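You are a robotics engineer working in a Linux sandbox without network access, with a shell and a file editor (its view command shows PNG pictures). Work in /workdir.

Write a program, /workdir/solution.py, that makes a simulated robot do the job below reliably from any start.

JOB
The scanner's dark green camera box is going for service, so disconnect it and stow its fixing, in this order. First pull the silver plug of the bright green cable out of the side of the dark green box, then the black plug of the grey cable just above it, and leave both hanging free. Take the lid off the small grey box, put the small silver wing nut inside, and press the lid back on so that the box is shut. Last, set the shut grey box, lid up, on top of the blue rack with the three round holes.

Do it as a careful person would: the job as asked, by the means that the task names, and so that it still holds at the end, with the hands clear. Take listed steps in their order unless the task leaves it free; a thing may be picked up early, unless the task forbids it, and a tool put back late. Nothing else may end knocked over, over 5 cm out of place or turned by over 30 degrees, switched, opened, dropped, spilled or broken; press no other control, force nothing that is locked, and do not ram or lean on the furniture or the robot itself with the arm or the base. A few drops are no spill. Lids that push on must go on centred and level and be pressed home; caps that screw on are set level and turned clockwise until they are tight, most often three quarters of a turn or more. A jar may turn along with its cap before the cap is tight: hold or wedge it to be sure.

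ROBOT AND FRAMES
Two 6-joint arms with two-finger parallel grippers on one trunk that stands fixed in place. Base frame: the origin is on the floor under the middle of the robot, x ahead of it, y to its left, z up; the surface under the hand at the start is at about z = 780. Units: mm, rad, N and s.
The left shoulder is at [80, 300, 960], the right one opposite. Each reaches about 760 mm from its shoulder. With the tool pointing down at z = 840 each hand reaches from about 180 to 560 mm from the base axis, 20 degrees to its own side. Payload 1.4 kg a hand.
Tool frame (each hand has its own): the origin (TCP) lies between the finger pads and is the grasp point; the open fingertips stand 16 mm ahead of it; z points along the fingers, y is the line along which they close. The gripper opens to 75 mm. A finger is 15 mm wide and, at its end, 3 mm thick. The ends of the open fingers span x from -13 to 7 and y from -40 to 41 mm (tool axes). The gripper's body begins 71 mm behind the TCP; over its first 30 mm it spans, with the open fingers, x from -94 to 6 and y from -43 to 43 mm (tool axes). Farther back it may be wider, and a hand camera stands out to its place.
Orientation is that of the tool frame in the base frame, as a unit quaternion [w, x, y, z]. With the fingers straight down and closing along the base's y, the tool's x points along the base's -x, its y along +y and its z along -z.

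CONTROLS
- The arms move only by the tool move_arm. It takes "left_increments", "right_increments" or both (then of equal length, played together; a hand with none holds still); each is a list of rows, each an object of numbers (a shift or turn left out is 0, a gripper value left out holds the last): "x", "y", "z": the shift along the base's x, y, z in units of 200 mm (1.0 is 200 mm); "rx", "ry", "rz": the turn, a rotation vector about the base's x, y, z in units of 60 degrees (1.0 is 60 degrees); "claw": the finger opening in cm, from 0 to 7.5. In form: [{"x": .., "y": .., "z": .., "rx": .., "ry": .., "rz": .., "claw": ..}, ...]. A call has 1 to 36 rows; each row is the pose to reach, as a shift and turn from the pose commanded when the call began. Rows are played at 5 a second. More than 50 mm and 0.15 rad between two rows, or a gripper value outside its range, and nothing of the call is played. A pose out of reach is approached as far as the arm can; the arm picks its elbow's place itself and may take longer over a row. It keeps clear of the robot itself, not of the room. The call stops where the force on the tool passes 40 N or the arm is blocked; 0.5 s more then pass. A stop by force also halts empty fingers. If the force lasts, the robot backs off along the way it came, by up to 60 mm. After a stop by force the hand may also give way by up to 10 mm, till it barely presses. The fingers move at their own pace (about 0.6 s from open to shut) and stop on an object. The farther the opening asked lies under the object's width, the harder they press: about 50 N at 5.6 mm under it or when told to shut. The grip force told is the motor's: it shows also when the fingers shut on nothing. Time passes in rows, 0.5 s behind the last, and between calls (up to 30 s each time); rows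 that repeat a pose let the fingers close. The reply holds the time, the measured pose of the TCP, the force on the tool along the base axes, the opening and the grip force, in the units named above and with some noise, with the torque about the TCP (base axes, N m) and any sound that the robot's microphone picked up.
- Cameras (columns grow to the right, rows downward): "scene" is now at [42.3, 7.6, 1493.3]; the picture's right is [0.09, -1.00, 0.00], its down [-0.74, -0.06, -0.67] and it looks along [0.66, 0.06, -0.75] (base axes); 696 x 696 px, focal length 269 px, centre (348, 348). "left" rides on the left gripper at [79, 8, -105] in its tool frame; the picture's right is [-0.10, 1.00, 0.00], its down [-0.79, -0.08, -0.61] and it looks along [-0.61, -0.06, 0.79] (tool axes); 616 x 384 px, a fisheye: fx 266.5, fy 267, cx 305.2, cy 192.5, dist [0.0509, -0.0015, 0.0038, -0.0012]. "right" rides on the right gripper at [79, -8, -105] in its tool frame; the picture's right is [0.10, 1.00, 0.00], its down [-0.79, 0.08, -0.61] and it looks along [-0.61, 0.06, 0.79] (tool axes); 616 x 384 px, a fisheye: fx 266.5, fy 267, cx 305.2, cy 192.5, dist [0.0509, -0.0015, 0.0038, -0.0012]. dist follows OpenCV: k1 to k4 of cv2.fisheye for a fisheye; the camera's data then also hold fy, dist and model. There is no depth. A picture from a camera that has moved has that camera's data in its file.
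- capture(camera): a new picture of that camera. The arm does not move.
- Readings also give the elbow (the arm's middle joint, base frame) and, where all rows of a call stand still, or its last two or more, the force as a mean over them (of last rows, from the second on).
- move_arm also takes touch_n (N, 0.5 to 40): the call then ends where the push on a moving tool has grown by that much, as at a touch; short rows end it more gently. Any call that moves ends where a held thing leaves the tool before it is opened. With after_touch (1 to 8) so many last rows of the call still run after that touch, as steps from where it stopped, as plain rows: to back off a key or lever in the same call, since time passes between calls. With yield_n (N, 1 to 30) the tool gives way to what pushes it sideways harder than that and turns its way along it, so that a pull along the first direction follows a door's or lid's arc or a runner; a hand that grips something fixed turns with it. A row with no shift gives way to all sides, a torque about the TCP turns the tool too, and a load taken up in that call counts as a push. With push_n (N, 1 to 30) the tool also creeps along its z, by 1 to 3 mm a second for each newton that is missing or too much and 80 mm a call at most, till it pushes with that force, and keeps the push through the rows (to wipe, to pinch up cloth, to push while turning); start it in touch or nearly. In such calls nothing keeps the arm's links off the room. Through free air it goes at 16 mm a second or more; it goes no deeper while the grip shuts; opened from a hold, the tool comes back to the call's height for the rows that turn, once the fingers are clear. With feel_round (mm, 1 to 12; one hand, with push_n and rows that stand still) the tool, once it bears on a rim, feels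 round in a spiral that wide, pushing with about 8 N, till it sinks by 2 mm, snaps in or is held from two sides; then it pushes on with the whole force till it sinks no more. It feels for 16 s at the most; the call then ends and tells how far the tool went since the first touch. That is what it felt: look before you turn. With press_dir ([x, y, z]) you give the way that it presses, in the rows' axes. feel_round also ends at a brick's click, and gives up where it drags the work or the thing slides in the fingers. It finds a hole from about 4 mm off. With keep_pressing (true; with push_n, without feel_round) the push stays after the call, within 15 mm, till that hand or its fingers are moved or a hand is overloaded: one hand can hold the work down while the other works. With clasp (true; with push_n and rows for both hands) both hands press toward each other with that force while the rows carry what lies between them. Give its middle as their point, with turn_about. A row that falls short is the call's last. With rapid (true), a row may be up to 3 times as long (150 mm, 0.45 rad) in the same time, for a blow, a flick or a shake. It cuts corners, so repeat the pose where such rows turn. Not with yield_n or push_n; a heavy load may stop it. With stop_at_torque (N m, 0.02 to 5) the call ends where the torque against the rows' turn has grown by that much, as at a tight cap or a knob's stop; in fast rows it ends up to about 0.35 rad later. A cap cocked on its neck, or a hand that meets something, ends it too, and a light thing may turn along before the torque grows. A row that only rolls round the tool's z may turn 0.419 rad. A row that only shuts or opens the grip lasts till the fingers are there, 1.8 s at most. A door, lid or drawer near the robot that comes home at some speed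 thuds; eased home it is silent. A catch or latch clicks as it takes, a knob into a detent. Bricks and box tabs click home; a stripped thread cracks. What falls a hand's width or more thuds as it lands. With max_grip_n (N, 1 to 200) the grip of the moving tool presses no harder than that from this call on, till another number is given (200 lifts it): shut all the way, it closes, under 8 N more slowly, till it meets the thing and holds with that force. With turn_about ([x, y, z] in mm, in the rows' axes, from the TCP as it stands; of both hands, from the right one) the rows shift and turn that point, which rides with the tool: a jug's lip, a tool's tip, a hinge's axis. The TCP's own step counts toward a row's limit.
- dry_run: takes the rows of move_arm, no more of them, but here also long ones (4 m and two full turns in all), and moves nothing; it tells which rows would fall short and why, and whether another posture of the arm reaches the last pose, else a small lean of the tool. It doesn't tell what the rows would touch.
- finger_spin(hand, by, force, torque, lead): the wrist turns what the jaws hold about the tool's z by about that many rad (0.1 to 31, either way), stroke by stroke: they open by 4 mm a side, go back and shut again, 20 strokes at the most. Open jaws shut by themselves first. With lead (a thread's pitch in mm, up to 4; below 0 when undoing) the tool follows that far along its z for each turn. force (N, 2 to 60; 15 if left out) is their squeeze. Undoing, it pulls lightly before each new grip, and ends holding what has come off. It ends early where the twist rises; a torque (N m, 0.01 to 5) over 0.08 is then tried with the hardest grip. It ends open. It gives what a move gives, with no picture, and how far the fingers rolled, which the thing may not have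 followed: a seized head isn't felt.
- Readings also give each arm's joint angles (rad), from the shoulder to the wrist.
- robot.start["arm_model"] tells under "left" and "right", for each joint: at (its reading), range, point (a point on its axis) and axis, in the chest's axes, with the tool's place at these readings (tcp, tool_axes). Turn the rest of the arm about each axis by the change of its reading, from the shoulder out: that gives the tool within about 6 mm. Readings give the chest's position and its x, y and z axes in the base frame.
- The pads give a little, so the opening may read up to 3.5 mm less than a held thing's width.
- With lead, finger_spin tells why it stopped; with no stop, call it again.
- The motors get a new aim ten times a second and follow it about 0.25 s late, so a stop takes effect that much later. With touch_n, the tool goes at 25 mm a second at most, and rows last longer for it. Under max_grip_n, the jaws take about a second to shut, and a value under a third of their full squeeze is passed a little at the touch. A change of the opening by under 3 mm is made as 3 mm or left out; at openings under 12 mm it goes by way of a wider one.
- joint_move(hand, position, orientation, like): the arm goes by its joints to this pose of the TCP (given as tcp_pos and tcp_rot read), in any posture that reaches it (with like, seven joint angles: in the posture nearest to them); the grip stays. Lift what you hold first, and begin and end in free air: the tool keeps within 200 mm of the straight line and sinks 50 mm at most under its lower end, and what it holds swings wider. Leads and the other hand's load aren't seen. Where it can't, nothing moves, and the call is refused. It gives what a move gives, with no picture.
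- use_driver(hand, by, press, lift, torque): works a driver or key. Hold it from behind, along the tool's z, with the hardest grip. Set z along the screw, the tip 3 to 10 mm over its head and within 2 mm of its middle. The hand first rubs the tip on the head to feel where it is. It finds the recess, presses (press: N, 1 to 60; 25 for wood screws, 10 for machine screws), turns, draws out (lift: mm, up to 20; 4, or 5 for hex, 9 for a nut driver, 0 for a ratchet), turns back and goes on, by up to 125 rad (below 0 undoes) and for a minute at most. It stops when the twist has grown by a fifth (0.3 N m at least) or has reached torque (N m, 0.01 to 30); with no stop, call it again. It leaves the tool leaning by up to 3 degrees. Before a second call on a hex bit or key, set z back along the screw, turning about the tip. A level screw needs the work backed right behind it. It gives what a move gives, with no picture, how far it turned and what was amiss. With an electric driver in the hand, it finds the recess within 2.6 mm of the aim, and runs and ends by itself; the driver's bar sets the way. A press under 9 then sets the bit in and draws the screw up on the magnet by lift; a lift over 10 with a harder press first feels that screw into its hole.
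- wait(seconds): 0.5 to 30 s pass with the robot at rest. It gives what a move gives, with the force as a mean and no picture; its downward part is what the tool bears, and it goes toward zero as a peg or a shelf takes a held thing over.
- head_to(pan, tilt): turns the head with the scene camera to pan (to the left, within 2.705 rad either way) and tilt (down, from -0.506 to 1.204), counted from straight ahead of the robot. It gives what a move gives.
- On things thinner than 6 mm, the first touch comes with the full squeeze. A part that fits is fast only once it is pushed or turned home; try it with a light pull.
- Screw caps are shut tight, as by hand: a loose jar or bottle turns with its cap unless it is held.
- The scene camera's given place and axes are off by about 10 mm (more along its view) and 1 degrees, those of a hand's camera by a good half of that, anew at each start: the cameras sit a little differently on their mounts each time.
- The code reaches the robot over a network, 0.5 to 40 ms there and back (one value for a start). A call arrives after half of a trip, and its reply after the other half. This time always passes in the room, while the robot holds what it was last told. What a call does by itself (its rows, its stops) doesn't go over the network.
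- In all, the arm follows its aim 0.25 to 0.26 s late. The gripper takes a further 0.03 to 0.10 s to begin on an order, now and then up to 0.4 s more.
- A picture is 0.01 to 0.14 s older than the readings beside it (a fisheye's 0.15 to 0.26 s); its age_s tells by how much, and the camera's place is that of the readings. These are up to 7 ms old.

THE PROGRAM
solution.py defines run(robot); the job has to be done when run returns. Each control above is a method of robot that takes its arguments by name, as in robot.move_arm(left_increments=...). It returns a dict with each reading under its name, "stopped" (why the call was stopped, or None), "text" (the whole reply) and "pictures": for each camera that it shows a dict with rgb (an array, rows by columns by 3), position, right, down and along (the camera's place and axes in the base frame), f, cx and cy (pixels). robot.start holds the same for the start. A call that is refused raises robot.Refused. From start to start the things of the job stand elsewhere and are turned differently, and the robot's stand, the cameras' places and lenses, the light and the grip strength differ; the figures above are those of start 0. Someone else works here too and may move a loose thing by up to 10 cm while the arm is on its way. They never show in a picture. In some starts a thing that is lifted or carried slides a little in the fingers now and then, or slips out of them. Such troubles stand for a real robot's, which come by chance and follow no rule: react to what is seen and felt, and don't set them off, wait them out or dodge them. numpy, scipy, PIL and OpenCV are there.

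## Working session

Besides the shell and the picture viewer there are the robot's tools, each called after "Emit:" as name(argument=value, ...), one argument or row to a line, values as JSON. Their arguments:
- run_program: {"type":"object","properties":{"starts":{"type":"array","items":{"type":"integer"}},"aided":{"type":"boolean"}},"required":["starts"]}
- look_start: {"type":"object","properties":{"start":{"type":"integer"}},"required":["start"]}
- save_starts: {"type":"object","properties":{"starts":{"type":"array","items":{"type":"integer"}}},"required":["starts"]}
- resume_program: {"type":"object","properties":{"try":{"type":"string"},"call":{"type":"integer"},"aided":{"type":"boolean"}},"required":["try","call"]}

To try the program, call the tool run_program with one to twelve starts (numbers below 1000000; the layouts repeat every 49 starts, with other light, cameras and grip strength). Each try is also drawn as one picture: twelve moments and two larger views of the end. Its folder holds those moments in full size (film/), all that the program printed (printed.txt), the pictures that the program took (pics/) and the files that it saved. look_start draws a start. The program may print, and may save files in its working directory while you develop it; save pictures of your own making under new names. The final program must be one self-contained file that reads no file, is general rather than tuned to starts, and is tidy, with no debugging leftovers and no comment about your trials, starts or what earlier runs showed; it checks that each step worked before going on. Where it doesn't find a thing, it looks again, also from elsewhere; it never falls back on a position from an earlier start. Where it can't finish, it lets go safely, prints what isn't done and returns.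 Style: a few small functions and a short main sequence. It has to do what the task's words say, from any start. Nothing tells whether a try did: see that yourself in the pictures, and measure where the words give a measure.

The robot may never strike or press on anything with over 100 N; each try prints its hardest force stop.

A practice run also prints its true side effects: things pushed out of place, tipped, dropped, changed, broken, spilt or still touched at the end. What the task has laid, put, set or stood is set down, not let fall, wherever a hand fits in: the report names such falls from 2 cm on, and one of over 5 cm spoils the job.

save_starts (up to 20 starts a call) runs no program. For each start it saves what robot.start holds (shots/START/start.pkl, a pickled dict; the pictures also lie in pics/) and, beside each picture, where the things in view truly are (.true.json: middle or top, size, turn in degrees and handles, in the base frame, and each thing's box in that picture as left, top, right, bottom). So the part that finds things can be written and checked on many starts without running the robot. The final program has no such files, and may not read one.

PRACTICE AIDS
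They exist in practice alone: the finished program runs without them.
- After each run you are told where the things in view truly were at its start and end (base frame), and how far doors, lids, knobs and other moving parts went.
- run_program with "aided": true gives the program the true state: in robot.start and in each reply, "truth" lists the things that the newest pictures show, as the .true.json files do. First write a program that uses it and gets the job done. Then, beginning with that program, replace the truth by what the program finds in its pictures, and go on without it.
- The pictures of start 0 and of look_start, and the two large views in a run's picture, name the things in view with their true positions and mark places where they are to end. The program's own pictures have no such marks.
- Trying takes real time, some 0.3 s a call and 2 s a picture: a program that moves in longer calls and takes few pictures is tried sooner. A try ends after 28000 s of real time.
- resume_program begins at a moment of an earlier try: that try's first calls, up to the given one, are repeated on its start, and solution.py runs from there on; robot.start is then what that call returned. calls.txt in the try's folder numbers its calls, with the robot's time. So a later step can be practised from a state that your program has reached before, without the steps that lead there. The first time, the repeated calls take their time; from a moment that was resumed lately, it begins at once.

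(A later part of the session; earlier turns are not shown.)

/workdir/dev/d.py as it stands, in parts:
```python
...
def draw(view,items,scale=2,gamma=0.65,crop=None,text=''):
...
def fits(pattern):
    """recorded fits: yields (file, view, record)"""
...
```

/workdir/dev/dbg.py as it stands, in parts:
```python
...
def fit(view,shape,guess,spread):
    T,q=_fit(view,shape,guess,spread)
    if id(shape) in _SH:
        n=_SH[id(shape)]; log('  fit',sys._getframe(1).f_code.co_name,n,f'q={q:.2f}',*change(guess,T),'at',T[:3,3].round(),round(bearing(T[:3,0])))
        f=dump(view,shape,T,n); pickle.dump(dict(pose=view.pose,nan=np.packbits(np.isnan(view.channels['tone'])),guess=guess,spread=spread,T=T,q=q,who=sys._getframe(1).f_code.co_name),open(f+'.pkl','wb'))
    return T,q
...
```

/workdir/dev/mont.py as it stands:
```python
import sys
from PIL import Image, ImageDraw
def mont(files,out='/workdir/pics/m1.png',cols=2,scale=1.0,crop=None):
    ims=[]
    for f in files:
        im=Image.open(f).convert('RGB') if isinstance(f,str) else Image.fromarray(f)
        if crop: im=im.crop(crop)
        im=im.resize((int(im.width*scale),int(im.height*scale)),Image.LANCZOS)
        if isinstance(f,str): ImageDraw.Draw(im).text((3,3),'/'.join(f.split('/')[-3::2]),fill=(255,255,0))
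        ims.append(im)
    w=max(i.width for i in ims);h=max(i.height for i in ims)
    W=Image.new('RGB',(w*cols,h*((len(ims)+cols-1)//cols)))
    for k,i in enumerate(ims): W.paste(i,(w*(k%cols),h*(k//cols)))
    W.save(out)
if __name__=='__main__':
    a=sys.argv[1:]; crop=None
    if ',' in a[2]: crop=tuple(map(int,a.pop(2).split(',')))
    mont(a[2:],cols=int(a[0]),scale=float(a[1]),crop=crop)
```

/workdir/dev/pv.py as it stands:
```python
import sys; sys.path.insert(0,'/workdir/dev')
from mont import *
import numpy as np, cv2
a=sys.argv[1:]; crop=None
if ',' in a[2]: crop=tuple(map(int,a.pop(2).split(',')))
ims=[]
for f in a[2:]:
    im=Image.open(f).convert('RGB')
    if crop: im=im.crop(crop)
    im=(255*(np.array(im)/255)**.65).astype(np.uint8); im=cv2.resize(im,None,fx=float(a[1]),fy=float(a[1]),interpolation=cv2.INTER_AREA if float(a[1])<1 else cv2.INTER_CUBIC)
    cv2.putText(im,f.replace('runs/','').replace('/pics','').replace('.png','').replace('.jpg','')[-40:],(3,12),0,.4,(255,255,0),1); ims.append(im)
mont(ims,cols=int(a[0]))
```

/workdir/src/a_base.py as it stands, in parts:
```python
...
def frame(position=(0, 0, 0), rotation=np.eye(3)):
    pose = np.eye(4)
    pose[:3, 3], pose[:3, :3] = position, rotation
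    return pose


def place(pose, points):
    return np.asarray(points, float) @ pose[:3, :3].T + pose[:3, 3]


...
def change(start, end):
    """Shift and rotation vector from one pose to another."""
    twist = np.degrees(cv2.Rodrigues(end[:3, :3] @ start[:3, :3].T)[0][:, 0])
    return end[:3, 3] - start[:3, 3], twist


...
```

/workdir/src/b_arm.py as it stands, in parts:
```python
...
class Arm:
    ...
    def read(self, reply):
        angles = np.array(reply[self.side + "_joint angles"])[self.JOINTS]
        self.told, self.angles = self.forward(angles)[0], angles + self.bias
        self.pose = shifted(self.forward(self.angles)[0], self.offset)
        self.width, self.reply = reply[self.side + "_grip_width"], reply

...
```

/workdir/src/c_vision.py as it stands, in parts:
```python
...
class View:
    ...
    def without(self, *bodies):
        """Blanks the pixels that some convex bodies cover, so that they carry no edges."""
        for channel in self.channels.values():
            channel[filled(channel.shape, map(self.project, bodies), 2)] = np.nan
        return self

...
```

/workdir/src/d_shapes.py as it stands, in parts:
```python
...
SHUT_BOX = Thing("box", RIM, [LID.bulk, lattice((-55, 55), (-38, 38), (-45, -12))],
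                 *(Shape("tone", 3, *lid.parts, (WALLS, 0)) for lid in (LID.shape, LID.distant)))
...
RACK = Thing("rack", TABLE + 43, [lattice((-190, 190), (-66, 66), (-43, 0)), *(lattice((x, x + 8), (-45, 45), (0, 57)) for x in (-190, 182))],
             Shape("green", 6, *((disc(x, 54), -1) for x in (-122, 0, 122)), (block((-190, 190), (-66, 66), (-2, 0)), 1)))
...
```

```bash
cd /workdir; cat src/j_box.py src/k_run.py; cat dev/dbg.py dev/b.sh dev/l.sh dev/ed.py
```

```text
# ---------------------------------------------------------------- the box and the nut

def brace(helper, gap=0.0):
    """The pose, in the box's frame, in which a shut hand bears on the box's end wall."""
    return frame(rotation=turn(z=90 - 90 * helper.sign)) @ frame([-55 - gap, 0, -22], pointing(0, 55, 90 * helper.sign)) @ frame([0, 0, -15])


def opening_plans(scene, room):
    """Ways to grip the box and to stand it where the other hand can brace it."""
    box = scene.poses[SHUT_BOX]
    for hand, point in itertools.product(scene.hands, scene.spots):
        helper = scene.other(hand)
        spot = frame([*point[:2], RIM], turn(z=helper.yaw_to(point) + 90 - 90 * helper.sign))
        cost = 2 * room.crowding(spot, SHUT_BOX.bulk) + norm(change(box, spot)[0]) / 150 + 2 * (hand is not scene.nearest(scene.poses[RACK]))
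        for yaw, lean in itertools.product((90, 270), (10, 20, 30, 40, 50)):
            stances = [(helper, spot @ brace(helper)), (hand, box @ handle(yaw, lean)),
                       (hand, spot @ handle(90, lean)), (helper, spot @ brace(helper, 45))]
            yield cost + (lean / 10 - 2) ** 2, stances, (hand, yaw, lean, spot)


def prise(hand, helper):
    """One hand holds the box down by the friction on its wall while the other pulls the lid up."""
    box, grasp = hand.pose @ hand.held, hand.pose
    helper.reach(box @ brace(helper, 8), 10)
    stance = box @ brace(helper, 2)
    helper.move(stance, 4)
    tip = place(stance, [0, 0, 15])
    for inward, down in [(4, 1), (11, 3), *((11, down) for down in np.arange(4, 8.5, 0.3))]:
        force = box[:3, :3] @ [inward * helper.sign, 0, -down]
        play({hand: hand.aim_for(grasp, -force, tip), helper: helper.aim_for(stance, force, tip)}, 5)
        popped = "heard" in hand.reply
        if popped:
            break
    play({hand: hand.aim_for(raised(grasp, 35)), helper: helper.aim_for(stance @ frame([0, 0, -60]))}, 10)
    helper.move(raised(stance @ frame([0, 0, -90]), 30), 20)
    return popped


def lid_plans(scene, hand, room):
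    for point, aside in itertools.product(scene.spots, (0, -30, 30)):
        spot = frame([*point[:2], LID.level], turn(z=hand.yaw_to(point) + aside + 90 - bearing(hand.held[1, :3])))
        cost = 3 * room.crowding(spot, LID.bulk) + norm(point - hand.pose[:3, 3]) / 100
        yield cost, [(hand, spot @ inv(hand.held))], spot


def open_box(scene):
    """Takes the lid off and lays it on the table."""
    scene.survey()
    if LID in scene.poses:
        return
    room = scene.room(SHUT_BOX)
    hand, yaw, lean, spot = room.cheapest(opening_plans(scene, room))
    scene.poses[SHUT_BOX] = scene.poses[SHUT_BOX] @ frame(rotation=turn(z=yaw - 90))
    take(scene, hand, SHUT_BOX, 90, lean)
    if lift(scene, hand, LID not in scene.loose):
        set_down(scene, hand, spot)
        hand.move(raised(hand.pose, 2))
        helper = scene.other(hand)
        travel(scene, helper, raised(spot @ brace(helper, 60), 40))
        helper.sight(SHUT_BOX, hand.pose @ hand.held, 12)
        helper.grip(0)
        popped = prise(hand, helper)
        scene.park(helper)
        if lift(scene, hand, not popped):
            raise Failed("the lid stayed on")
    room = scene.room(LID)
    set_down(scene, hand, room.cheapest(lid_plans(scene, hand, room)))
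    hand.release()


def above(hand, pose, level, lean=25):
    return frame([*pose[:2, 3], level], pointing(hand.yaw_to(pose[:3, 3]), lean))


def seek_nut(scene):
    """Looks closely at one speck after another; gives the hand that has found the nut."""
    for surface in scene.surfaces():
        if scene.take_in(surface) and OPEN_BOX in scene.poses:
            box = scene.poses[OPEN_BOX]
            for speck in [speck for speck in scene.specks if norm(change(box, speck)[0]) < 450][:3]:
                hand = scene.nearest(speck)
                travel(scene, hand, above(hand, box, RIM + 70))
                hand.sight(OPEN_BOX, box, 12)
                travel(scene, hand, above(hand, speck, TABLE + 120))
                scene.poses[NUT], score = find_nut(hand.look(), speck[:3, 3], 40)
                if score > 0.4:
                    return hand
                scene.park(hand)
    raise Failed("the wing nut is not to be seen")


def pinch(yaw, lean):
    """The tool's pose on the nut, with the fingertips just off the table."""
    return frame([0, 0, 7], pointing(yaw, lean)) @ frame([0, 0, -12])


def nut_plans(scene, hand):
    nut, box = scene.poses[NUT], scene.poses[OPEN_BOX]
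    turns = {0: 0, 15: 1, 165: 1, 30: 3, 150: 3, 90: 6}
    for yaw, flip, lean, inside in itertools.product(turns, (0, 180), (5, 15, 25, 33, 40), range(0, 360, 15)):
        grasp = pinch(yaw + flip, lean)
        bed = box @ frame([0, 0, -43], turn(z=inside))
        yield turns[yaw] + (lean / 10 - 1.5) ** 2, [(hand, nut @ grasp), (hand, bed @ grasp)], (grasp, bed)


def stow_nut(scene):
    hand = seek_nut(scene)
    grasp, bed = scene.room(NUT).cheapest(nut_plans(scene, hand), 45)
    travel(scene, hand, raised(scene.poses[NUT] @ grasp, 55))
    seen, score = find_nut(hand.look(), scene.poses[NUT][:3, 3], 20)
    if score < 0.3:
        raise Failed("the wing nut is not where it was seen")
    scene.poses[NUT][:3, 3] = seen[:3, 3]
    hand.grip(52)
    hand.reach(raised(scene.poses[NUT] @ grasp, 22), 15, 2)
    hand.lower(scene.poses[NUT] @ grasp, 1)
    hand.close_on(NUT, inv(grasp), (1, 42))
    hand.move(hand.within_reach(raised(hand.pose, 30)), 10)
    set_down(scene, hand, bed)
    hand.check_load()
    hand.release(hand.width + 12)


def grasps(scene, thing, leans):
    for hand, yaw, lean in itertools.product(scene.hands, (90, 270, 0, 180), leans):
        yield (lean / 10 - 2) ** 2 + 6 * (yaw % 180 == 0), (hand, scene.poses[thing] @ handle(yaw, lean)), (hand, yaw, lean)


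def closing_plans(scene, thing, box):
    for (cost, stance, (hand, yaw, lean)), flip in itertools.product(grasps(scene, thing, (10, 20, 30, 40, 50)), (0, 180)):
        seat = box @ frame(rotation=turn(z=flip))
        yield cost, [stance, (hand, seat @ handle(yaw, lean))], (hand, yaw, lean, seat)


def press_lid(hand, box):
    """Lays the lid on the rim and presses on its middle, harder and harder until it snaps in."""
    hand.lower(box @ inv(hand.held), 3)
    resting = hand.pose
    for push in range(4, 25, 4):
        play({hand: hand.aim_for(resting, -UP * push, box[:3, 3])}, 6)
        snapped = "heard" in hand.reply
        if snapped:
            break
    hand.move(resting, 8)
    return snapped


def shut_box(scene):
    """Fetches the lid, sets it on the box centred and level, and presses it home."""
    scene.survey()
    lid, box = (LID, OPEN_BOX) if LID in scene.poses else (SHUT_BOX, SHUT_BOX)
    hand, yaw, lean, seat = scene.room(lid, box).cheapest(closing_plans(scene, lid, scene.poses[box]))
    take(scene, hand, lid, yaw, lean)
    if lid is LID:
        scene.poses[box] = seat
        hand.move(hand.within_reach(raised(hand.pose, 30)), 10)
        travel(scene, hand, raised(seat @ inv(hand.held), 35))
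    snapped = False
    for _ in range(4):
        if lift(scene, hand, snapped):
            set_down(scene, hand, scene.poses[SHUT_BOX])
            hand.release()
            return
        snapped = press_lid(hand, scene.poses[OPEN_BOX])
    raise Failed("the lid did not go home")


def shelving_plans(scene):
    """Ways to grip the box and to stand it on a web of the rack, by choice lengthwise across it."""
    places = list(itertools.product(WEBS, (0, -12, 12, -24, 24), range(0, 360, 10)))
    for cost, stance, (hand, yaw, lean) in grasps(scene, SHUT_BOX, (10, 20, 30, 40, 48, 56, 64)):
        for web, aside, angle in places:
            spot = scene.poses[RACK] @ frame([web, aside, RIM - TABLE], turn(z=angle))
            if (spot[:3, :3] @ turn(z=yaw - hand.yaw_to(spot[:3, 3])))[0, 0] > 0.7:
                yield (cost + abs(aside) / 2 + 5 * np.cos(np.radians(angle)) ** 2,
                       [(hand, spot @ handle(yaw, lean)), stance], (hand, yaw, lean, spot))


def shelve_box(scene):
    scene.survey()
    hand, yaw, lean, spot = scene.room(SHUT_BOX).cheapest(shelving_plans(scene))
    travel(scene, hand, spot @ frame(turn(z=yaw) @ [-80, 0, 50]) @ handle(yaw, min(lean, 35)))
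    hand.sight(RACK, scene.poses[RACK], 15)
    errors_at_rack = hand.offset, hand.bias
    take(scene, hand, SHUT_BOX, yaw, lean)
    hand.move(hand.within_reach(raised(hand.pose, 25)), 10)
    hand.offset, hand.bias = errors_at_rack
    hand.read(hand.reply)
    set_down(scene, hand, spot)
    hand.release()
    scene.park()


# ---------------------------------------------------------------- the job

TRIES = 6
STEPS = [("find the camera box", see_scanner),
         ("pull the silver plug", lambda scene: unplug(scene, "silver")),
         ("pull the black plug", lambda scene: unplug(scene, "black")),
         ("take the lid off the box", open_box),
         ("put the wing nut in the box", stow_nut),
         ("press the lid on", shut_box),
         ("set the box on the rack", shelve_box)]


def attempt(scene, what, step):
    try:
        step(scene)
        return True
    except (Failed, scene.robot.Refused) as trouble:
        print(f"Could not {what}: {trouble}")
        return False


def persist(scene, what, step):
    """Tries a step until it has worked, with the hands emptied and drawn back after each failure."""
    for _ in range(TRIES):
        if attempt(scene, what, step):
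            return True
        if scene.scanner is not None and not any(attempt(scene, "let go", let_go) for _ in range(3)):
            break
    return False


def run(robot):
    scene = Scene(robot)
    for done, (what, step) in enumerate(STEPS):
        if not persist(scene, what, step):
            print("Not done:", "; ".join(what for what, _ in STEPS[done:]))
            return
    print("The job is done.")


# ======== development hooks
import pickle, time, os, sys, traceback
np.set_printoptions(precision=1,suppress=True,linewidth=200)
_T0=time.process_time(); _D={'n':0,'clock':0,'truth':[],'k':0}
def log(*a):
    with open('log.txt','a') as f: print(f"[{_D['n']} {_D['clock']:.0f}s]",*a,file=f)
def pr(T): return f"{T[:3,3]} {Rotation.from_matrix(T[:3,:3]).as_euler('xyz',degrees=True)}"
_NAMES={'parts box':'box','parts box lid':'lid','wing nut':'nut','blue component rack':'rack'}
class Proxy:
    def __init__(s,r): s._r=r; s.start=r.start; s.Refused=r.Refused
    def __getattr__(s,name):
        f=getattr(s._r,name)
        def g(**k):
            _D['n']+=1; r=f(**k); _D['clock']=r.get('clock',_D['clock'])
            if r.get('stopped') or 'heard' in r or 'out of reach' in r['text']: log('   note',r.get('stopped'),r.get('heard'),[x[:30] for x in r if 'out of' in x])
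            if name=='capture': os.makedirs('d',exist_ok=True); pickle.dump({**list(r['pictures'].values())[0],'truth':r.get('truth')},open(f"d/{_D['n']:03d}.pic",'wb'))
            if name=='capture' and 'truth' in r:
                t=' | '.join(f"{_NAMES[t['name']]} {[round(c) for c in t['centre']]} {t.get('yaw')} {t.get('tilt')}" for t in r['truth'] if t['name'] in _NAMES and (t['name'],tuple(t['centre']),t.get('yaw'),t.get('tilt')) not in _D['truth'])
                _D['truth']+=[(t['name'],tuple(t['centre']),t.get('yaw'),t.get('tilt')) for t in r['truth'] if t['name'] in _NAMES]
                if t: log('   TRUE',t)
            return r
        return g
def dump(view,shape,T,text):
    im=(255*(view.rgb/255)**.7).astype(np.uint8).copy(); P=shape if isinstance(shape,np.ndarray) else shape.edges(place(inv(T),view.pose[:3,3]))[0][:,0]
    for u in view.project(place(T,P)):
        if np.abs(u).max()<1e4: cv2.circle(im,(int(round(u[0])),int(round(u[1]))),0,(255,0,0),-1)
    _D['k']+=1; os.makedirs('d',exist_ok=True); cv2.imwrite(f"d/{_D['n']:03d}_{_D['k']:02d}{text}.jpg",im[...,::-1]); return f"d/{_D['n']:03d}_{_D['k']:02d}{text}"
_SH={id(s):t.name.replace(" ","") for t in(LID,SHUT_BOX,OPEN_BOX,RACK) for s in(t.shape,t.distant)}; _SH[id(SCANNER)]='scanner'
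_fit=fit
def fit(view,shape,guess,spread):
    T,q=_fit(view,shape,guess,spread)
    if id(shape) in _SH:
        n=_SH[id(shape)]; log('  fit',sys._getframe(1).f_code.co_name,n,f'q={q:.2f}',*change(guess,T),'at',T[:3,3].round(),round(bearing(T[:3,0])))
        f=dump(view,shape,T,n); pickle.dump(dict(pose=view.pose,nan=np.packbits(np.isnan(view.channels['tone'])),guess=guess,spread=spread,T=T,q=q,who=sys._getframe(1).f_code.co_name),open(f+'.pkl','wb'))
    return T,q
_fn=find_nut
def find_nut(view,near,span):
    T,s=_fn(view,near,span); log('  nut',f's={s:.2f}',T[:3,3]-near,'at',T[:3,3].round(),round(bearing(T[:3,0])))
    f=dump(view,np.array([[0,0,9],[17,0,19],[-17,0,19],[25,0,19],[-25,0,19]]),T,'nut'); pickle.dump(dict(pose=view.pose,nan=np.packbits(np.isnan(view.channels['tone'])),guess=near,spread=span,T=T,q=s,who=''),open(f+'.pkl','wb')); return T,s
def _short(x):
    if isinstance(x,Hand): return x.side
    if isinstance(x,Thing): return x.name
    if isinstance(x,np.ndarray) and x.shape==(4,4): return pr(x)
    if isinstance(x,tuple): return '('+', '.join(map(_short,x))+')'
    return str(x) if isinstance(x,(int,float,str,np.floating,np.bool_)) else ''
def _trace(owner,name):
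    f=getattr(owner,name) if owner else globals()[name]
    def g(*a,**k):
        t=time.process_time(); r=f(*a,**k); h=[x for x in a if isinstance(x,Hand)]
        log(' ',name,*filter(None,map(_short,a)),'->',_short(r),*(['| now',pr(h[0].pose),'w',h[0].width] if h and name!='sight' else []),*(['| off',*change(h[0].told,h[0].pose)] if name=='sight' else []),f'cpu {time.process_time()-t:.1f}' if time.process_time()-t>2 else '')
        return r
    setattr(owner,name,g) if owner else globals().__setitem__(name,g)
for _o,_n in ((Room,'cheapest'),(Hand,'sight'),(Hand,'close_on'),(Hand,'release'),(None,'lift'),(None,'set_down'),(None,'prise'),(Scene,'take_in')): _trace(_o,_n)
class _P(pickle.Pickler):
    def persistent_id(s,o):
        if isinstance(o,Proxy): return 'robot'
        if isinstance(o,Thing): return o.name
        if o is Scene or o is Hand: return o.__name__
_attempt=attempt
def attempt(scene,what,step):
    log('STEP',what)
    if what!='let go': _P(open(f"state_{_D['n']}.pkl",'wb')).dump((what,{**scene.__dict__,'hands':[{**h.__dict__,'reply':{}} for h in scene.hands]}))
    def logged(s):
        try: step(s)
        except Exception as e: log('FAILED',repr(e),[f.name for f in traceback.extract_tb(e.__traceback__) if f.name not in('g','logged')]); raise
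    return _attempt(scene,what,logged)
_run=run
def run(robot):
    robot=Proxy(robot)
    if not RESUME: _run(robot)
    else:
        u=pickle.Unpickler(open(f'/workdir/runs/{RESUME[0]}/state_{RESUME[1]}.pkl','rb'))
        class U(pickle.Unpickler):
            def persistent_load(s,i): return robot if i=='robot' else {t.name:t for t in(LID,SHUT_BOX,OPEN_BOX,RACK,NUT)}[i]
        what,d=U(open(f'/workdir/runs/{RESUME[0]}/state_{RESUME[1]}.pkl','rb')).load(); _D['n']=RESUME[1]
        scene=Scene.__new__(Scene); scene.__dict__.update(d); scene.hands=[Hand.__new__(Hand) for _ in range(2)]
        for h,x in zip(scene.hands,d['hands']): h.__dict__.update(x)
        for w,step in STEPS[[w for w,_ in STEPS].index(what):][:RESUME[2] if len(RESUME)>2 else 9]:
            if not persist(scene,w,step): print('gave up',w); break
    if 'truth' in robot.start: robot.capture(camera='scene')
    log('END cpu',round(time.process_time()-_T0))
TRIES=3
def rel(hand,goal=None,tag=''):
    r=hand.robot.capture(camera=hand.side); p=hand.pose[:3,3]
    b,l=[min([t for t in r['truth'] if t['name']==n] or [None],key=lambda t:t and norm(t['centre']-p)) for n in('parts box','parts box lid')]
    log('REL',tag,*(change(goal,hand.pose) if goal is not None else []),'|',(np.array(l['centre'])-b['centre'],l['yaw']-b['yaw'],l['tilt'],b['tilt'],b['centre']) if b and l else None)
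_prise=prise
def prise(hand,helper,*a):
    global play
    _P(open(f"prise_{_D['n']}.pkl",'wb')).dump([{**h.__dict__,'reply':{k:v for k,v in h.reply.items() if k!='pictures'}} for h in (hand,helper)])
    box=hand.pose@hand.held; g=hand.pose; p0=play; rows=[]
    def pl(aims,*a,**k):
        p0(aims,*a,**k)
        if len(aims)==2: rows.append(np.r_[place(inv(hand.pose@hand.held)@helper.pose,[0,0,15])+[55*helper.sign,0,22],(inv(box)@hand.pose@hand.held)[[0,2],3]])
    play=pl
    try: return _prise(hand,helper,*a)
    finally: play=p0; log('BRACE',len(rows)-1,*[''.join(f'{x:.0f},' for x in r) for r in rows[:-1]])
def hands_at(robot,path):
    class U(pickle.Unpickler):
        def persistent_load(s,i): return robot if i=='robot' else {t.name:t for t in(LID,SHUT_BOX,OPEN_BOX,RACK,NUT)}[i]
    H=[Hand.__new__(Hand) for _ in range(2)]
    for h,x in zip(H,U(open('/workdir/runs/'+path,'rb')).load()): h.__dict__.update(x)
    return H
#!/bin/bash
cd /workdir; cat src/*.py dev/dbg.py > solution.py; echo "RESUME=${1:-None}" >> solution.py; python3 -c "exec(open('solution.py').read())"
#!/bin/bash
# usage: l.sh run from-pattern [n]
sed -n "/$2/,\$p" /workdir/runs/$1/log.txt | grep -v "fit locate\|fit <gen\|take_in -> True\|  sight \|  release" | sed -E 's/\[ +/[/g; s/ +\]/]/g; s/\. /  /g; s/\.\]/]/g; s/ +/ /g; s/ cpu [0-9.]+$//; s/-0([] ])/0\1/g' | cut -c1-170 | head -${3:-60}
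import glob
def sub(a,b,all=False):
    fs=[f for f in glob.glob('/workdir/src/*.py') if a in open(f).read()]
    assert len(fs)==1 or (all and fs),(fs,a)
    for f in fs:
        s=open(f).read(); assert all or s.count(a)==1,(s.count(a),a); open(f,'w').write(s.replace(a,b))
def between(a,z,b):
    fs=[f for f in glob.glob('/workdir/src/*.py') if a in open(f).read()]; assert len(fs)==1,(fs,a)
    s=open(fs[0]).read(); i=s.index(a); j=s.index(z,i+1) if z else len(s); open(fs[0],'w').write(s[:i]+b+s[j:])
```

```bash
cd /workdir; cat dev/e26.py; cat dev/d.py dev/s4.py dev/s5.py dev/s3.py; cp -r src dev/src_v3; ls runs | tail -20; du -sh runs; df -h /workdir | tail -1; nproc
```

```text
def run(robot):
    robot=Proxy(robot); hand,helper=hands_at(robot,PATH)
    hand.reach(raised(hand.pose,LIFT),5,1.5)
    box, grasp = hand.pose @ hand.held, hand.pose
    helper.reach(raised(box @ brace(helper, 8),DZ), 10,2); stance = raised(box @ brace(helper, 0),DZ); helper.move(stance, 4); tip = place(stance, [0, 0, 15]); rows=[]
    try:
      for n in NS:
        force = box[:3, :3] @ [n * helper.sign, 0, -n*MU]
        play({hand: hand.aim_for(grasp, -force, tip), helper: helper.aim_for(stance, force, tip)}, 5)
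        rows.append(np.r_[n,place(inv(hand.pose@hand.held)@helper.pose,[0,0,15])+[55*helper.sign,0,0],(inv(box)@hand.pose@hand.held)[[0,2],3],norm(change(hand.told,hand.aim),axis=1)])
        if 'heard' in hand.reply: break
    except Failed as e: print(e)
    print(hand.reply.get('heard'),*[''.join(f'{x:.0f},' for x in r) for r in rows])
import sys, glob, json, time; sys.path.insert(0,'/workdir/dev')
for _f in sorted(glob.glob('/workdir/src/*.py'))+['/workdir/dev/x.py']: exec(compile(open(_f).read(),_f,'exec'))
from mont import mont
def draw(view,items,scale=2,gamma=0.65,crop=None,text=''):
    im=cv2.resize((255*(view.rgb/255)**gamma).astype(np.uint8),None,fx=scale,fy=scale,interpolation=cv2.INTER_CUBIC)
    for (sh,T),c in zip(items,((255,0,0),(0,255,0),(255,255,0),(0,255,255),(255,0,255))*3):
        P=place(T,sh.edges(place(inv(T),view.pose[:3,3]))[0][:,0] if hasattr(sh,'edges') else sh)
        for u in (view.project(P)+.5)*scale-.5:
            if np.abs(u).max()<1e4: cv2.circle(im,(int(round(u[0])),int(round(u[1]))),1 if scale>=2 else 0,c,-1)
    if crop:
        if len(crop)==2:
            sh,T=items[0]; P=place(T,sh.edges(place(inv(T),view.pose[:3,3]))[0][:,0] if hasattr(sh,'edges') else sh); m=view.project(P).mean(0)
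            x=int(np.clip(m[0]-crop[0]/2,0,view.rgb.shape[1]-crop[0])); y=int(np.clip(m[1]-crop[1]/2,0,view.rgb.shape[0]-crop[1])); crop=(x,y,x+crop[0],y+crop[1])
        a=[int(c*scale) for c in crop]; im=im[a[1]:a[3],a[0]:a[2]].copy()
    cv2.putText(im,text,(3,12),0,.42,(255,255,0),1)
    return im
def shot(i): return pickle.load(open(f'/workdir/shots/{i}/start.pkl','rb')), json.load(open(f'/workdir/shots/{i}/pics/000_scene.true.json'))['things']
def bundle(views,make,par,psig,spans=(6,4,3,2,2),research=True):
    """views: list of [view, guess, spread, offset]; make(par)->list of shapes"""
    par=np.array(par,float); p0=par.copy()
    for it,span in enumerate(spans):
        C=[]
        shs=make(par); ds=[make(par+np.eye(len(par))[k]*.05) for k in range(len(par))]
        H=np.diag(1/np.array(psig,float)**2); g=H@(p0-par); back=[]
        for V in views:
            v,G,sp,off=V
            if off is None or (research and it<2): off=V[3]=search(v,shs[0],G,np.array(sp,float))
            T=nudged(G,off); eye=place(inv(T),v.pose[:3,3]); A=[];B=[];r=[]
            for si,sh in enumerate(shs):
                E,sg=sh.edges(eye); px,n=v.drawn(place(T,E)); st=np.arange(-span,span+.1,.25)[:,None]
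                c=signed(v.contrast(sh.channel,px+st[...,None]*n,n),sg); pk=c[1:-1]*(c[1:-1]>=np.maximum(c[2:],c[:-2])); k=np.argmax(pk*np.exp(-.5*(st[1:-1]/span)**2),0)
                w=np.clip(pk[k,np.arange(len(E))]/.04-.5,0,1); d=st[1:-1][k][:,0]; w=w/np.sqrt(1+(d*3/span)**2)
                P=np.vstack([p for p,_ in sh.parts]); Jp=[]
                own=[]
                for e in E:
                    t=unit(e[1]-e[0]); s=(P-e[0])@t; dd=norm(P-e[0]-s[:,None]*t,axis=1)
                    own.append((np.argmin(dd+1e3*(s>0)),np.argmin(dd+1e3*(s<=0))))
                own=np.array(own); la=norm(P[own[:,0]]-E[:,0],axis=1); lb=norm(P[own[:,1]]-E[:,0],axis=1); f=(la/(la+lb+1e-9))[:,None]
                for dsh in ds:
                    D=np.vstack([p for p,_ in dsh[si].parts])-P
                    Jp.append(((v.project(place(T,E[:,0]+D[own[:,0]]*(1-f)+D[own[:,1]]*f))-px)*n).sum(1)/.05)
                Jo=[((v.project(place(nudged(G,off+np.eye(6)[k]*.01),E[:,0]))-px)*n).sum(1)/.01 for k in range(6)]
                A.append(np.array(Jp).T*w[:,None]);B.append(np.array(Jo).T*w[:,None]);r.append(d*w)
            A=np.vstack(A+[np.zeros((6,len(par)))]);B=np.vstack(B+[np.diag(1/np.array(sp,float))]);r=np.concatenate(r+[-off/sp])
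            Bi=np.linalg.pinv(B); Ar=A-B@(Bi@A); H+=Ar.T@Ar; g+=Ar.T@r; back.append((V,Bi,A,r))
        dp=np.linalg.solve(H,g); par+=dp
        for V,Bi,A,r in back: V[3]=V[3]+Bi@(r-A@dp)
        print(span,par,np.mean([np.std(b[3]) for b in back]).round(2))
    return par
def loadpic(f):
    from PIL import Image
    p=json.load(open(f.rsplit('.',1)[0]+'.json')); p['rgb']=np.array(Image.open(f).convert('RGB')); return p
def surveys():
    out=[]
    for d in sorted(glob.glob('/workdir/runs/0[12]*/log.pkl')):
        if int(d.split('/')[3][:3])>=15:
            for tag,r in pickle.load(open(d,'rb')):
                if tag=='survey': out.append((d.split('/')[3],r['pictures']['scene'],r['truth']))
    return out+[(f's{i}',shot(i)[0]['pictures']['scene'],shot(i)[1]) for i in range(35)]
def fits(pattern):
    """recorded fits: yields (file, view, record)"""
    for f in sorted(glob.glob('/workdir/runs/'+pattern+'.pkl')):
        run=f.split('/d/')[0]; n=int(f.split('/d/')[1][:3]); r=pickle.load(open(f,'rb'))
        try: p=pickle.load(open(f'{run}/d/{n:03d}.pic','rb'))
        except FileNotFoundError:
            caps=[int(l.split()[0]) for l in open(run+'/calls.txt') if 'capture' in l]
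            if n not in caps: continue
            p=loadpic([g for g in sorted(glob.glob(run+'/pics/*.png')) if '/000_' not in g][caps.index(n)])
        v=View(p,r['pose']); m=np.unpackbits(r['nan'])[:v.rgb[...,0].size].reshape(v.rgb.shape[:2])>0
        for c in v.channels.values(): c[m]=np.nan
        yield f[14:-4],v,r
exec(open('/workdir/dev/d.py').read())
def headviews(pat):
    for d in sorted(glob.glob('/workdir/runs/'+pat)):
        S=[pickle.load(open(f,'rb')) for f in sorted(glob.glob(d+'/d/000*scanner.pkl'))]
        if not S: continue
        S=max(S,key=lambda r:r['q'])['T']
        seeds = place(frame(S[:3, 3] * [1, 1, 0], turn(z=bearing(S[:3,0])+30)), lattice((-280, -100), (-350, 0), (TABLE, TABLE)))
        for f in sorted(glob.glob(d+'/d/*.pic')):
            p=pickle.load(open(f,'rb'))
            if 'dist' not in p: yield f[14:-4],p,seeds,[(g,pickle.load(open(g,'rb'))) for g in sorted(glob.glob(f[:-4]+'_*.pkl'))]
if __name__=='__main__':
  ims=[]
  for n,p,seeds,F in headviews('03[79]*'):
    v=View(p); ob=[r for g,r in F if 'openbox' in g]
    if ob and '13' not in n:
        r=max(ob,key=lambda r:r['q']); T=r['T']
        m=filled(v.rgb.shape[:2],[v.project(place(T,rim(-9)))])&filled(v.rgb.shape[:2],[v.project(place(T,rim(-4)-35*UP))])
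        t=np.log(v.channels['tone']).astype(np.float32); g=cv2.morphologyEx(t,cv2.MORPH_BLACKHAT,np.ones((7,7)))+cv2.morphologyEx(t,cv2.MORPH_TOPHAT,np.ones((5,5)))
        ims.append(draw(v,[(rim(0)[:1],T)],scale=2,crop=(100,100),text=f"{n[9:]} q{r['q']:.2f} {g[m].max():.2f}"))
    if not F:
        b=min([t for t in p['truth'] if t['name']=='parts box'],key=lambda t:-t['centre'][2]); rk=truth(p,'blue component rack')
        if b['centre'][2]>830:
            B,q=fit(v,SHUT_BOX.distant,upright(tpose(b),870),(11,11,1,.5,.5,10)); R,q2=fit(v,RACK.shape,upright(tpose(rk),823),(38,38,1,.5,.5,10)); R3,q3=fit(v,RACK.shape,upright(tpose(rk),825.5),(38,38,1,.5,.5,10))
            print(n,round(q,2),round(q2,2),round(q3,2),(inv(R3)@B)[:2,3],(inv(tpose(rk))@tpose(b))[:2,3],b['foot_top_z'])
  mont(ims,cols=4)
exec(open('/workdir/dev/s4.py').read().split("if __name__")[0])
ims=[]
for n,p,seeds,F in headviews('039_start[158]'):
    log=open('runs/'+n[:-6]+'/log.txt').read(); step=log[:log.index(f'[{int(n[-3:])} ')].split('STEP')[-1][:8]
    if 'put' in step or 'press' in step:
        v=View(p); b=min([t for t in p['truth'] if t['name']=='parts box'],key=lambda t:t['centre'][1]); T,q=fit(v,OPEN_BOX.distant,upright(tpose(b),825),(11,11,1,.5,.5,10))
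        m=filled(v.rgb.shape[:2],[v.project(place(T,rim(-10)))])&filled(v.rgb.shape[:2],[v.project(place(T,rim(-4)-35*UP))])
        t=np.log(v.channels['tone']).astype(np.float32); g=cv2.morphologyEx(t,cv2.MORPH_BLACKHAT,np.ones((5,5)))+cv2.morphologyEx(t,cv2.MORPH_TOPHAT,np.ones((5,5)))
        ims.append(draw(v,[(rim(0)[::10],T)],scale=2,crop=(90,80),text=f"{n[9:]} q{q:.2f} {g[m].max():.2f}"))
mont(ims,cols=6)
exec(open('/workdir/dev/s1.py').read().split("if __name__")[0])
for name,r in surveys34():
    i=int(name.split('start')[1]); s,t=shot(i)
    class R: start=s
    sc=Scene(R); sc.scanner=r['scanner']
    seeds = place(frame(sc.scanner[:3, 3] * [1, 1, 0], turn(z=sc.ahead())), lattice((-280, -100), (-350, 0), (TABLE, TABLE)))
    t0=time.time(); ok=sc.take_in(Surface(View(r['pictures']['scene']),seeds)); t1=time.time()
    n=truth(r,'wing nut')
    print(name,ok,len(sc.spots),len(sc.clutter),'nut',n and n['centre'][:2],[s[:2,3].round().astype(int).tolist() for s in sc.specks])
    room=sc.room(SHUT_BOX); h,yaw,lean,spot=room.cheapest(opening_plans(sc,room)); t2=time.time()
    sc.poses[SHUT_BOX]=spot; sc.specks=[]
    h2,y2,l2,s2=sc.room(SHUT_BOX).cheapest(shelving_plans(sc)); t3=time.time()
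    print('    ',h.side,yaw,lean,pr(spot),'|',h2.side,y2,l2,pr(inv(sc.poses[RACK])@s2),f'{t1-t0:.1f} {t2-t1:.1f} {t3-t2:.1f}')
034_start11
034_start13
034_start17
034_start23
034_start31
034_start5
034_start8
035_start0
036_start32
036_start7
036_start9
037_start0
038_start0
039_start1
039_start13
039_start5
039_start8
040_start1
041_start1
042_start1
927M	runs
/dev/vda        252G  2.9G   79G   4% /
2
```

View /workdir/start0/pics/000_scene.png

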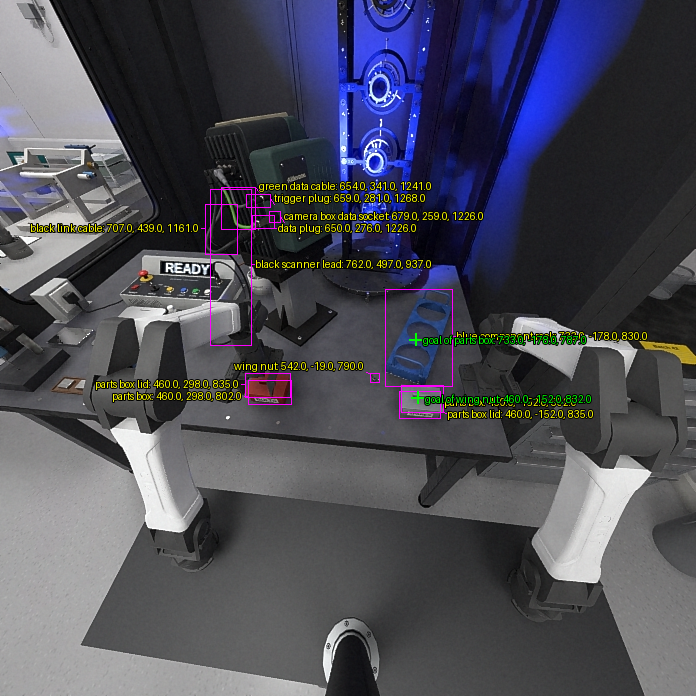

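```bash
cd /workdir; cat dev/x26.sh; tail -3 solution.py; for r in 040 041 042; do cat runs/${r}_start1/printed.txt | cut -c1-400; done; cat dev/x.py; dev/l.sh 039_start5 "STEP press" 90
```

```text
cd /workdir; dev/b.sh; cat dev/e26.py >> solution.py; echo "PATH='040_start1/prise_71.pkl'; NS=[4,7,*range(9,19)]; $1" >> solution.py
    except Failed as e: print(e)
    print(hand.reply.get('heard'),*[''.join(f'{x:.0f},' for x in r) for r in rows])
PATH='040_start1/prise_71.pkl'; NS=[4,7,*range(9,19)]; LIFT=4;DZ=-11;MU=.5
pop 4,1,-1,-25,-0,1,26,6, 7,2,-2,-26,-1,2,42,10, 9,3,-3,-25,-2,2,53,13, 10,4,-1,-25,-2,2,59,14, 11,4,1,-25,-3,2,65,15, 12,4,-2,-26,-2,2,71,17, 13,47,-10,-42,-39,13,42,10,
pop 4,1,-1,-36,0,2,27,6, 7,2,-2,-36,-2,2,44,11, 9,4,-1,-36,-2,1,55,13, 10,4,-1,-37,-2,2,61,15, 11,5,-2,-36,-3,2,67,16, 12,5,1,-36,-3,2,72,18, 13,6,0,-36,-4,1,78,19, 14,6,-1,-37,-4,2,83,20, 15,70,-14,-51,-55,16,42,10,
import pickle
LOG=[]
np.set_printoptions(precision=1,suppress=True,linewidth=200)
def snap(robot,cam,tag='',arm=None):
    r=dict(robot.capture(camera=cam))
    if arm is not None: r['pose']=arm.pose; r['width']=arm.width
    LOG.append((tag,r)); pickle.dump(LOG,open('log.pkl','wb')); return r
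def truth(r,name,near=None):
    c=[x for x in r['truth'] if x['name']==name]
    if near is not None: c.sort(key=lambda x:norm(np.array(x['centre'])[:2]-near[:2]))
    return c[0] if c else None
def tpose(t,dyaw=0): return frame(t['centre'],turn(z=t['yaw']+dyaw))
def show(r,*names):
    print('    ',' | '.join(f"{t['name']} {t['centre']} {t.get('yaw')} {t.get('tilt')}" for t in r['truth'] if t['name'] in names and (t['centre'][1]<200 or 'plug' in t['name'])))
def pr(T): return f"{T[:3,3]} {Rotation.from_matrix(T[:3,:3]).as_euler('xyz',degrees=True)}"
def dump(view,*items,name=[0],text=''):
    im=cv2.resize((255*(view.rgb/255)**.7).astype(np.uint8),None,fx=2,fy=2,interpolation=cv2.INTER_CUBIC)
    for (sh,T),c in zip(items,((255,0,0),(0,255,0),(255,255,0))):
        for u in (view.project(place(T,sh.edges(place(inv(T),view.pose[:3,3]))[0][:,0]))+.5)*2-.5:
            if np.abs(u).max()<1e4: cv2.circle(im,(int(round(u[0])),int(round(u[1]))),1,c,-1)
    name[0]+=1; cv2.imwrite(f'd{name[0]:02d}{text}.jpg',im[...,::-1])
def restore(robot,path):
    d=pickle.load(open('/workdir/runs/'+path+'/state.pkl','rb')); out=[]
    for x in d:
        if isinstance(x,dict) and 'side' in x:
            h=Hand.__new__(Hand); h.__dict__.update(x); h.robot=robot; out.append(h)
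        else: out.append(x)
    return out
def store(*xs): pickle.dump([{k:v for k,v in h.__dict__.items() if k not in('robot','reply')} if isinstance(h,Hand) else h for h in xs],open('state.pkl','wb'))
[167 238s] STEP press the lid on
[176 250s] TRUE box [518, -98, 802] -42.0 0 | nut [522, -101, 794] 141.0 0
[176 250s] cheapest -> (right, 90, 40, [515.1 -97.2 825] [0 0 -41.9]) 
[183 267s] fit sight lid q=0.93 [-6.8 2.4 5.5] [0.3 -0.1 0.1] at [483 126 785] -44
[187 270s] fit sight lid q=0.96 [-1.4 3.6 0.5] [0.2 0.2 0.2] at [489 128 781] -44
[191 276s] close_on right lid [9.4 -1.7 23] [139.9 0.2 -89.9] (44, 54) -> | now [484.1 119.5 804.6] [180 40.1 -133.6] w 48.7 
[198 285s] TRUE lid [510, -90, 872] -41.0 1
[198 285s] fit check_load lid q=0.82 [-1.6 0.6 -0.8] [0.2 0.1 -0.2] at [513 -97 857] -42
[198 285s] fit lift openbox q=0.91 [4.5 -8.8 -5.6] [-0.7 0.5 -0.6] at [520 -106 819] -43
[198 285s] fit lift box q=0.52 [-0.7 0.4 0] [1.7 -2.1 -0.2] at [512 -97 857] -42
[198 285s] lift right -> False | now [507.5 -102.9 886.8] [179.6 40.6 -132.1] w 48.7 
[203 294s] note None snap []
[209 301s] TRUE box [518, -99, 837] -42.0 1 | nut [523, -102, 828] 141.0 1 | lid [519, -99, 870] -42.0 1
[209 301s] fit check_load lid q=0.82 [0 -0.3 0] [0 0.3 0.1] at [520 -106 860] -42
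[209 301s] fit lift openbox q=0.38 [21.3 12.6 0.9] [0.6 0.5 1.2] at [541 -93 826] -41
[209 301s] fit lift box q=0.77 [0.4 0.3 0.2] [1.9 -1.3 0.4] at [520 -105 861] -42
[209 301s] lift right -> True | now [515.2 -110.5 885] [179.8 40 -132.2] w 48.7
[214 307s] TRUE box [519, -101, 830] -42.0 0 | nut [524, -104, 821] 141.0 0 | lid [519, -100, 862] -42.0 0
[214 307s] fit check_load box q=0.85 [0.5 0.6 0.1] [0.3 -0.5 -0.2] at [521 -106 853] -43
[217 312s] set_down right [519.6 -105.9 825] [0 0 -42.6] -> | now [516.6 -109.8 850.6] [-179.2 40.7 -131.4] w 48.7 
[220 315s] STEP set the box on the rack
[229 326s] TRUE box [520, -98, 802] -42.0 0 | nut [525, -102, 794] 141.0 0
[229 326s] cheapest -> (right, 90, 64, [769.4 -162.3 868] [0 0 -76])
[237 364s] TRUE lid [520, -98, 835] -41.0 0
[237 364s] fit sight rack q=0.67 [6.2 -9.5 2.7] [-0.3 -0.5 -0.2] at [830 -209 826] 124
[243 372s] fit sight box q=0.81 [-4.1 2.8 0.3] [0.2 0.2 0.5] at [514 -95 825] -41
[247 375s] fit sight box q=0.77 [1.2 -2.6 -0.4] [0.1 0.8 -0.2] at [520 -101 825] -42
[251 382s] close_on right box [11.1 -0.4 16.3] [116.2 0.3 -90.2] (44, 54) -> | now [511.1 -105.2 841.6] [179.6 64 -132.1] w 49.0 
[253 386s] note stopped in row 5 (right hand): the held thing left the tool; the commanded pose is now the measured one None []
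[253 386s] FAILED Failed('a move was stopped: stopped in row 5 (right hand): the held thing left the tool; the commanded pose is now the measured one') ['shelve_box', 'se
[253 386s] STEP let go
[263 399s] STEP set the box on the rack
[272 405s] TRUE box [511, -100, 802] -41.0 0 | nut [516, -103, 794] 142.0 0
[272 405s] cheapest -> (right, 90, 64, [769.2 -162.1 868] [0 0 -75.8])
[279 443s] TRUE lid [511, -100, 835] -41.0 0
[279 443s] fit sight rack q=0.67 [0.1 0.1 1.1] [0 0.2 0] at [823 -199 824] 124
[287 452s] fit sight box q=0.83 [-4.4 1 -1.8] [0.2 0.4 0.4] at [505 -99 823] -41
[290 454s] fit sight box q=0.86 [1.1 0.4 0.5] [0.3 -0.2 -0.3] at [511 -99 826] -42
[294 460s] close_on right box [10.4 -1.1 17.9] [116.2 0 -90.3] (44, 54) -> | now [501.1 -106.8 842.9] [179.4 64 -131.9] w 48.7 
[304 472s] TRUE box [775, -161, 868] -76.0 1 | nut [777, -167, 859] 107.0 1 | lid [775, -161, 901] -76.0 1
[304 472s] fit check_load box q=0.77 [1.8 3.5 -1.1] [0.1 0.1 -0.8] at [772 -160 894] -77
[310 480s] set_down right [769.2 -162.1 868] [0 0 -75.8] -> | now [761.7 -166.3 892.3] [180 66.9 -164.9] w 48.7 
[320 492s] TRUE box [781, -162, 848] -75.0 0 | nut [783, -168, 840] 108.0 0 | rack [831, -197, 830] 124.0 0
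[320 492s] END
```

```bash
cd /workdir; for r in 037_start0 039_start1 039_start5 039_start8; do ls runs/$r/d/*box.jpg | tail -1; done > /tmp/f; rm -f pics/m1.png; python3 dev/pv.py 2 0.8 $(cat /tmp/f)
```

```text
(no output)
```

View /workdir/pics/m1.png

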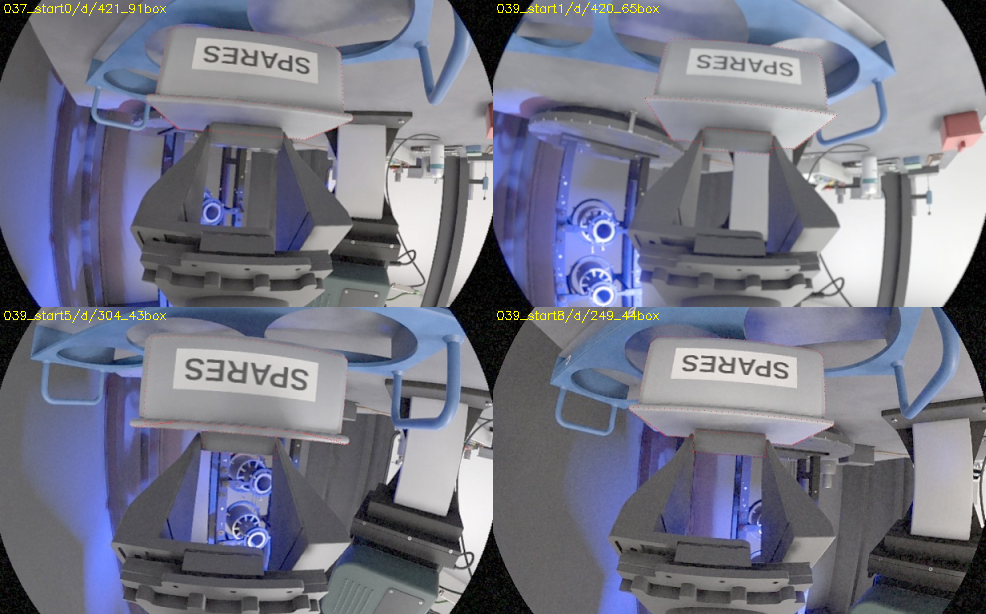

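```bash
cd /workdir; cat > dev/s6.py <<'E'
exec(open('/workdir/dev/d.py').read())
ims=[]
for l in open('/tmp/f'):
    for f,v,r in fits(l.strip()[5:-4]):
        pre=[x for x in fits(f.split('/')[0]+'/d/*rack') if x[2]['who']=='sight'][-1][2]
        v.without(place(r['T'],SHUT_BOX.bulk))
        rg=np.random.default_rng(1)
        for k in range(4):
            G=pre['guess']@frame(rg.normal(size=3)*[10,10,5]*(k>0)) if k<3 else pre['guess']@frame([50,40,0])
            T,q=fit(v,RACK.shape,G,(12,12,12,4,4,4)); print(f,round(q,2),*change(pre['guess'],T))
            if k==0: ims.append(draw(v,[(RACK.shape,T)],scale=1))
mont(ims,cols=2)
E
rm -f pics/m1.png; python3 dev/s6.py
```

```text
037_start0/d/421_91box 0.48 [3.3 1.7 1.9] [-0.8  1.7  1. ]
037_start0/d/421_91box 0.54 [2.3 1.8 3.7] [-0.2  0.1  0.7]
037_start0/d/421_91box 0.47 [3.2 1.8 1.9] [-0.8  1.6  1. ]
037_start0/d/421_91box 0.47 [1.6 1.6 2.7] [-1.3  1.9  1.2]
039_start1/d/420_65box 0.54 [1.  4.5 1.4] [0.6 0.4 1.5]
039_start1/d/420_65box 0.58 [1.7 4.6 0.9] [0.9 0.3 1.7]
039_start1/d/420_65box 0.58 [1.5 4.5 1. ] [0.9 0.3 1.6]
039_start1/d/420_65box 0.58 [1.4 4.7 0.9] [0.8 0.3 1.6]
039_start5/d/304_43box 0.58 [ 4.1 -1.7  1.8] [ 0.2  2.1 -0.1]
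039_start5/d/304_43box 0.58 [ 1.9 -0.   3.2] [ 0.5 -0.4 -0.4]
039_start5/d/304_43box 0.6 [ 4.3 -1.8  1.8] [ 0.2  2.  -0.1]
039_start5/d/304_43box 0.56 [-1.5 -0.5  1.7] [-1.5  3.3  0.6]
039_start8/d/249_44box 0.62 [0.4 3.2 1.8] [-0.1 -1.1 -1.5]
039_start8/d/249_44box 0.65 [2.7 5.2 1.3] [-0.1 -1.4 -0.9]
039_start8/d/249_44box 0.64 [2.7 5.1 1.2] [-0.1 -1.4 -0.9]
039_start8/d/249_44box 0.46 [-25.7  16.7  14.4] [0.4 1.7 4.2]
```

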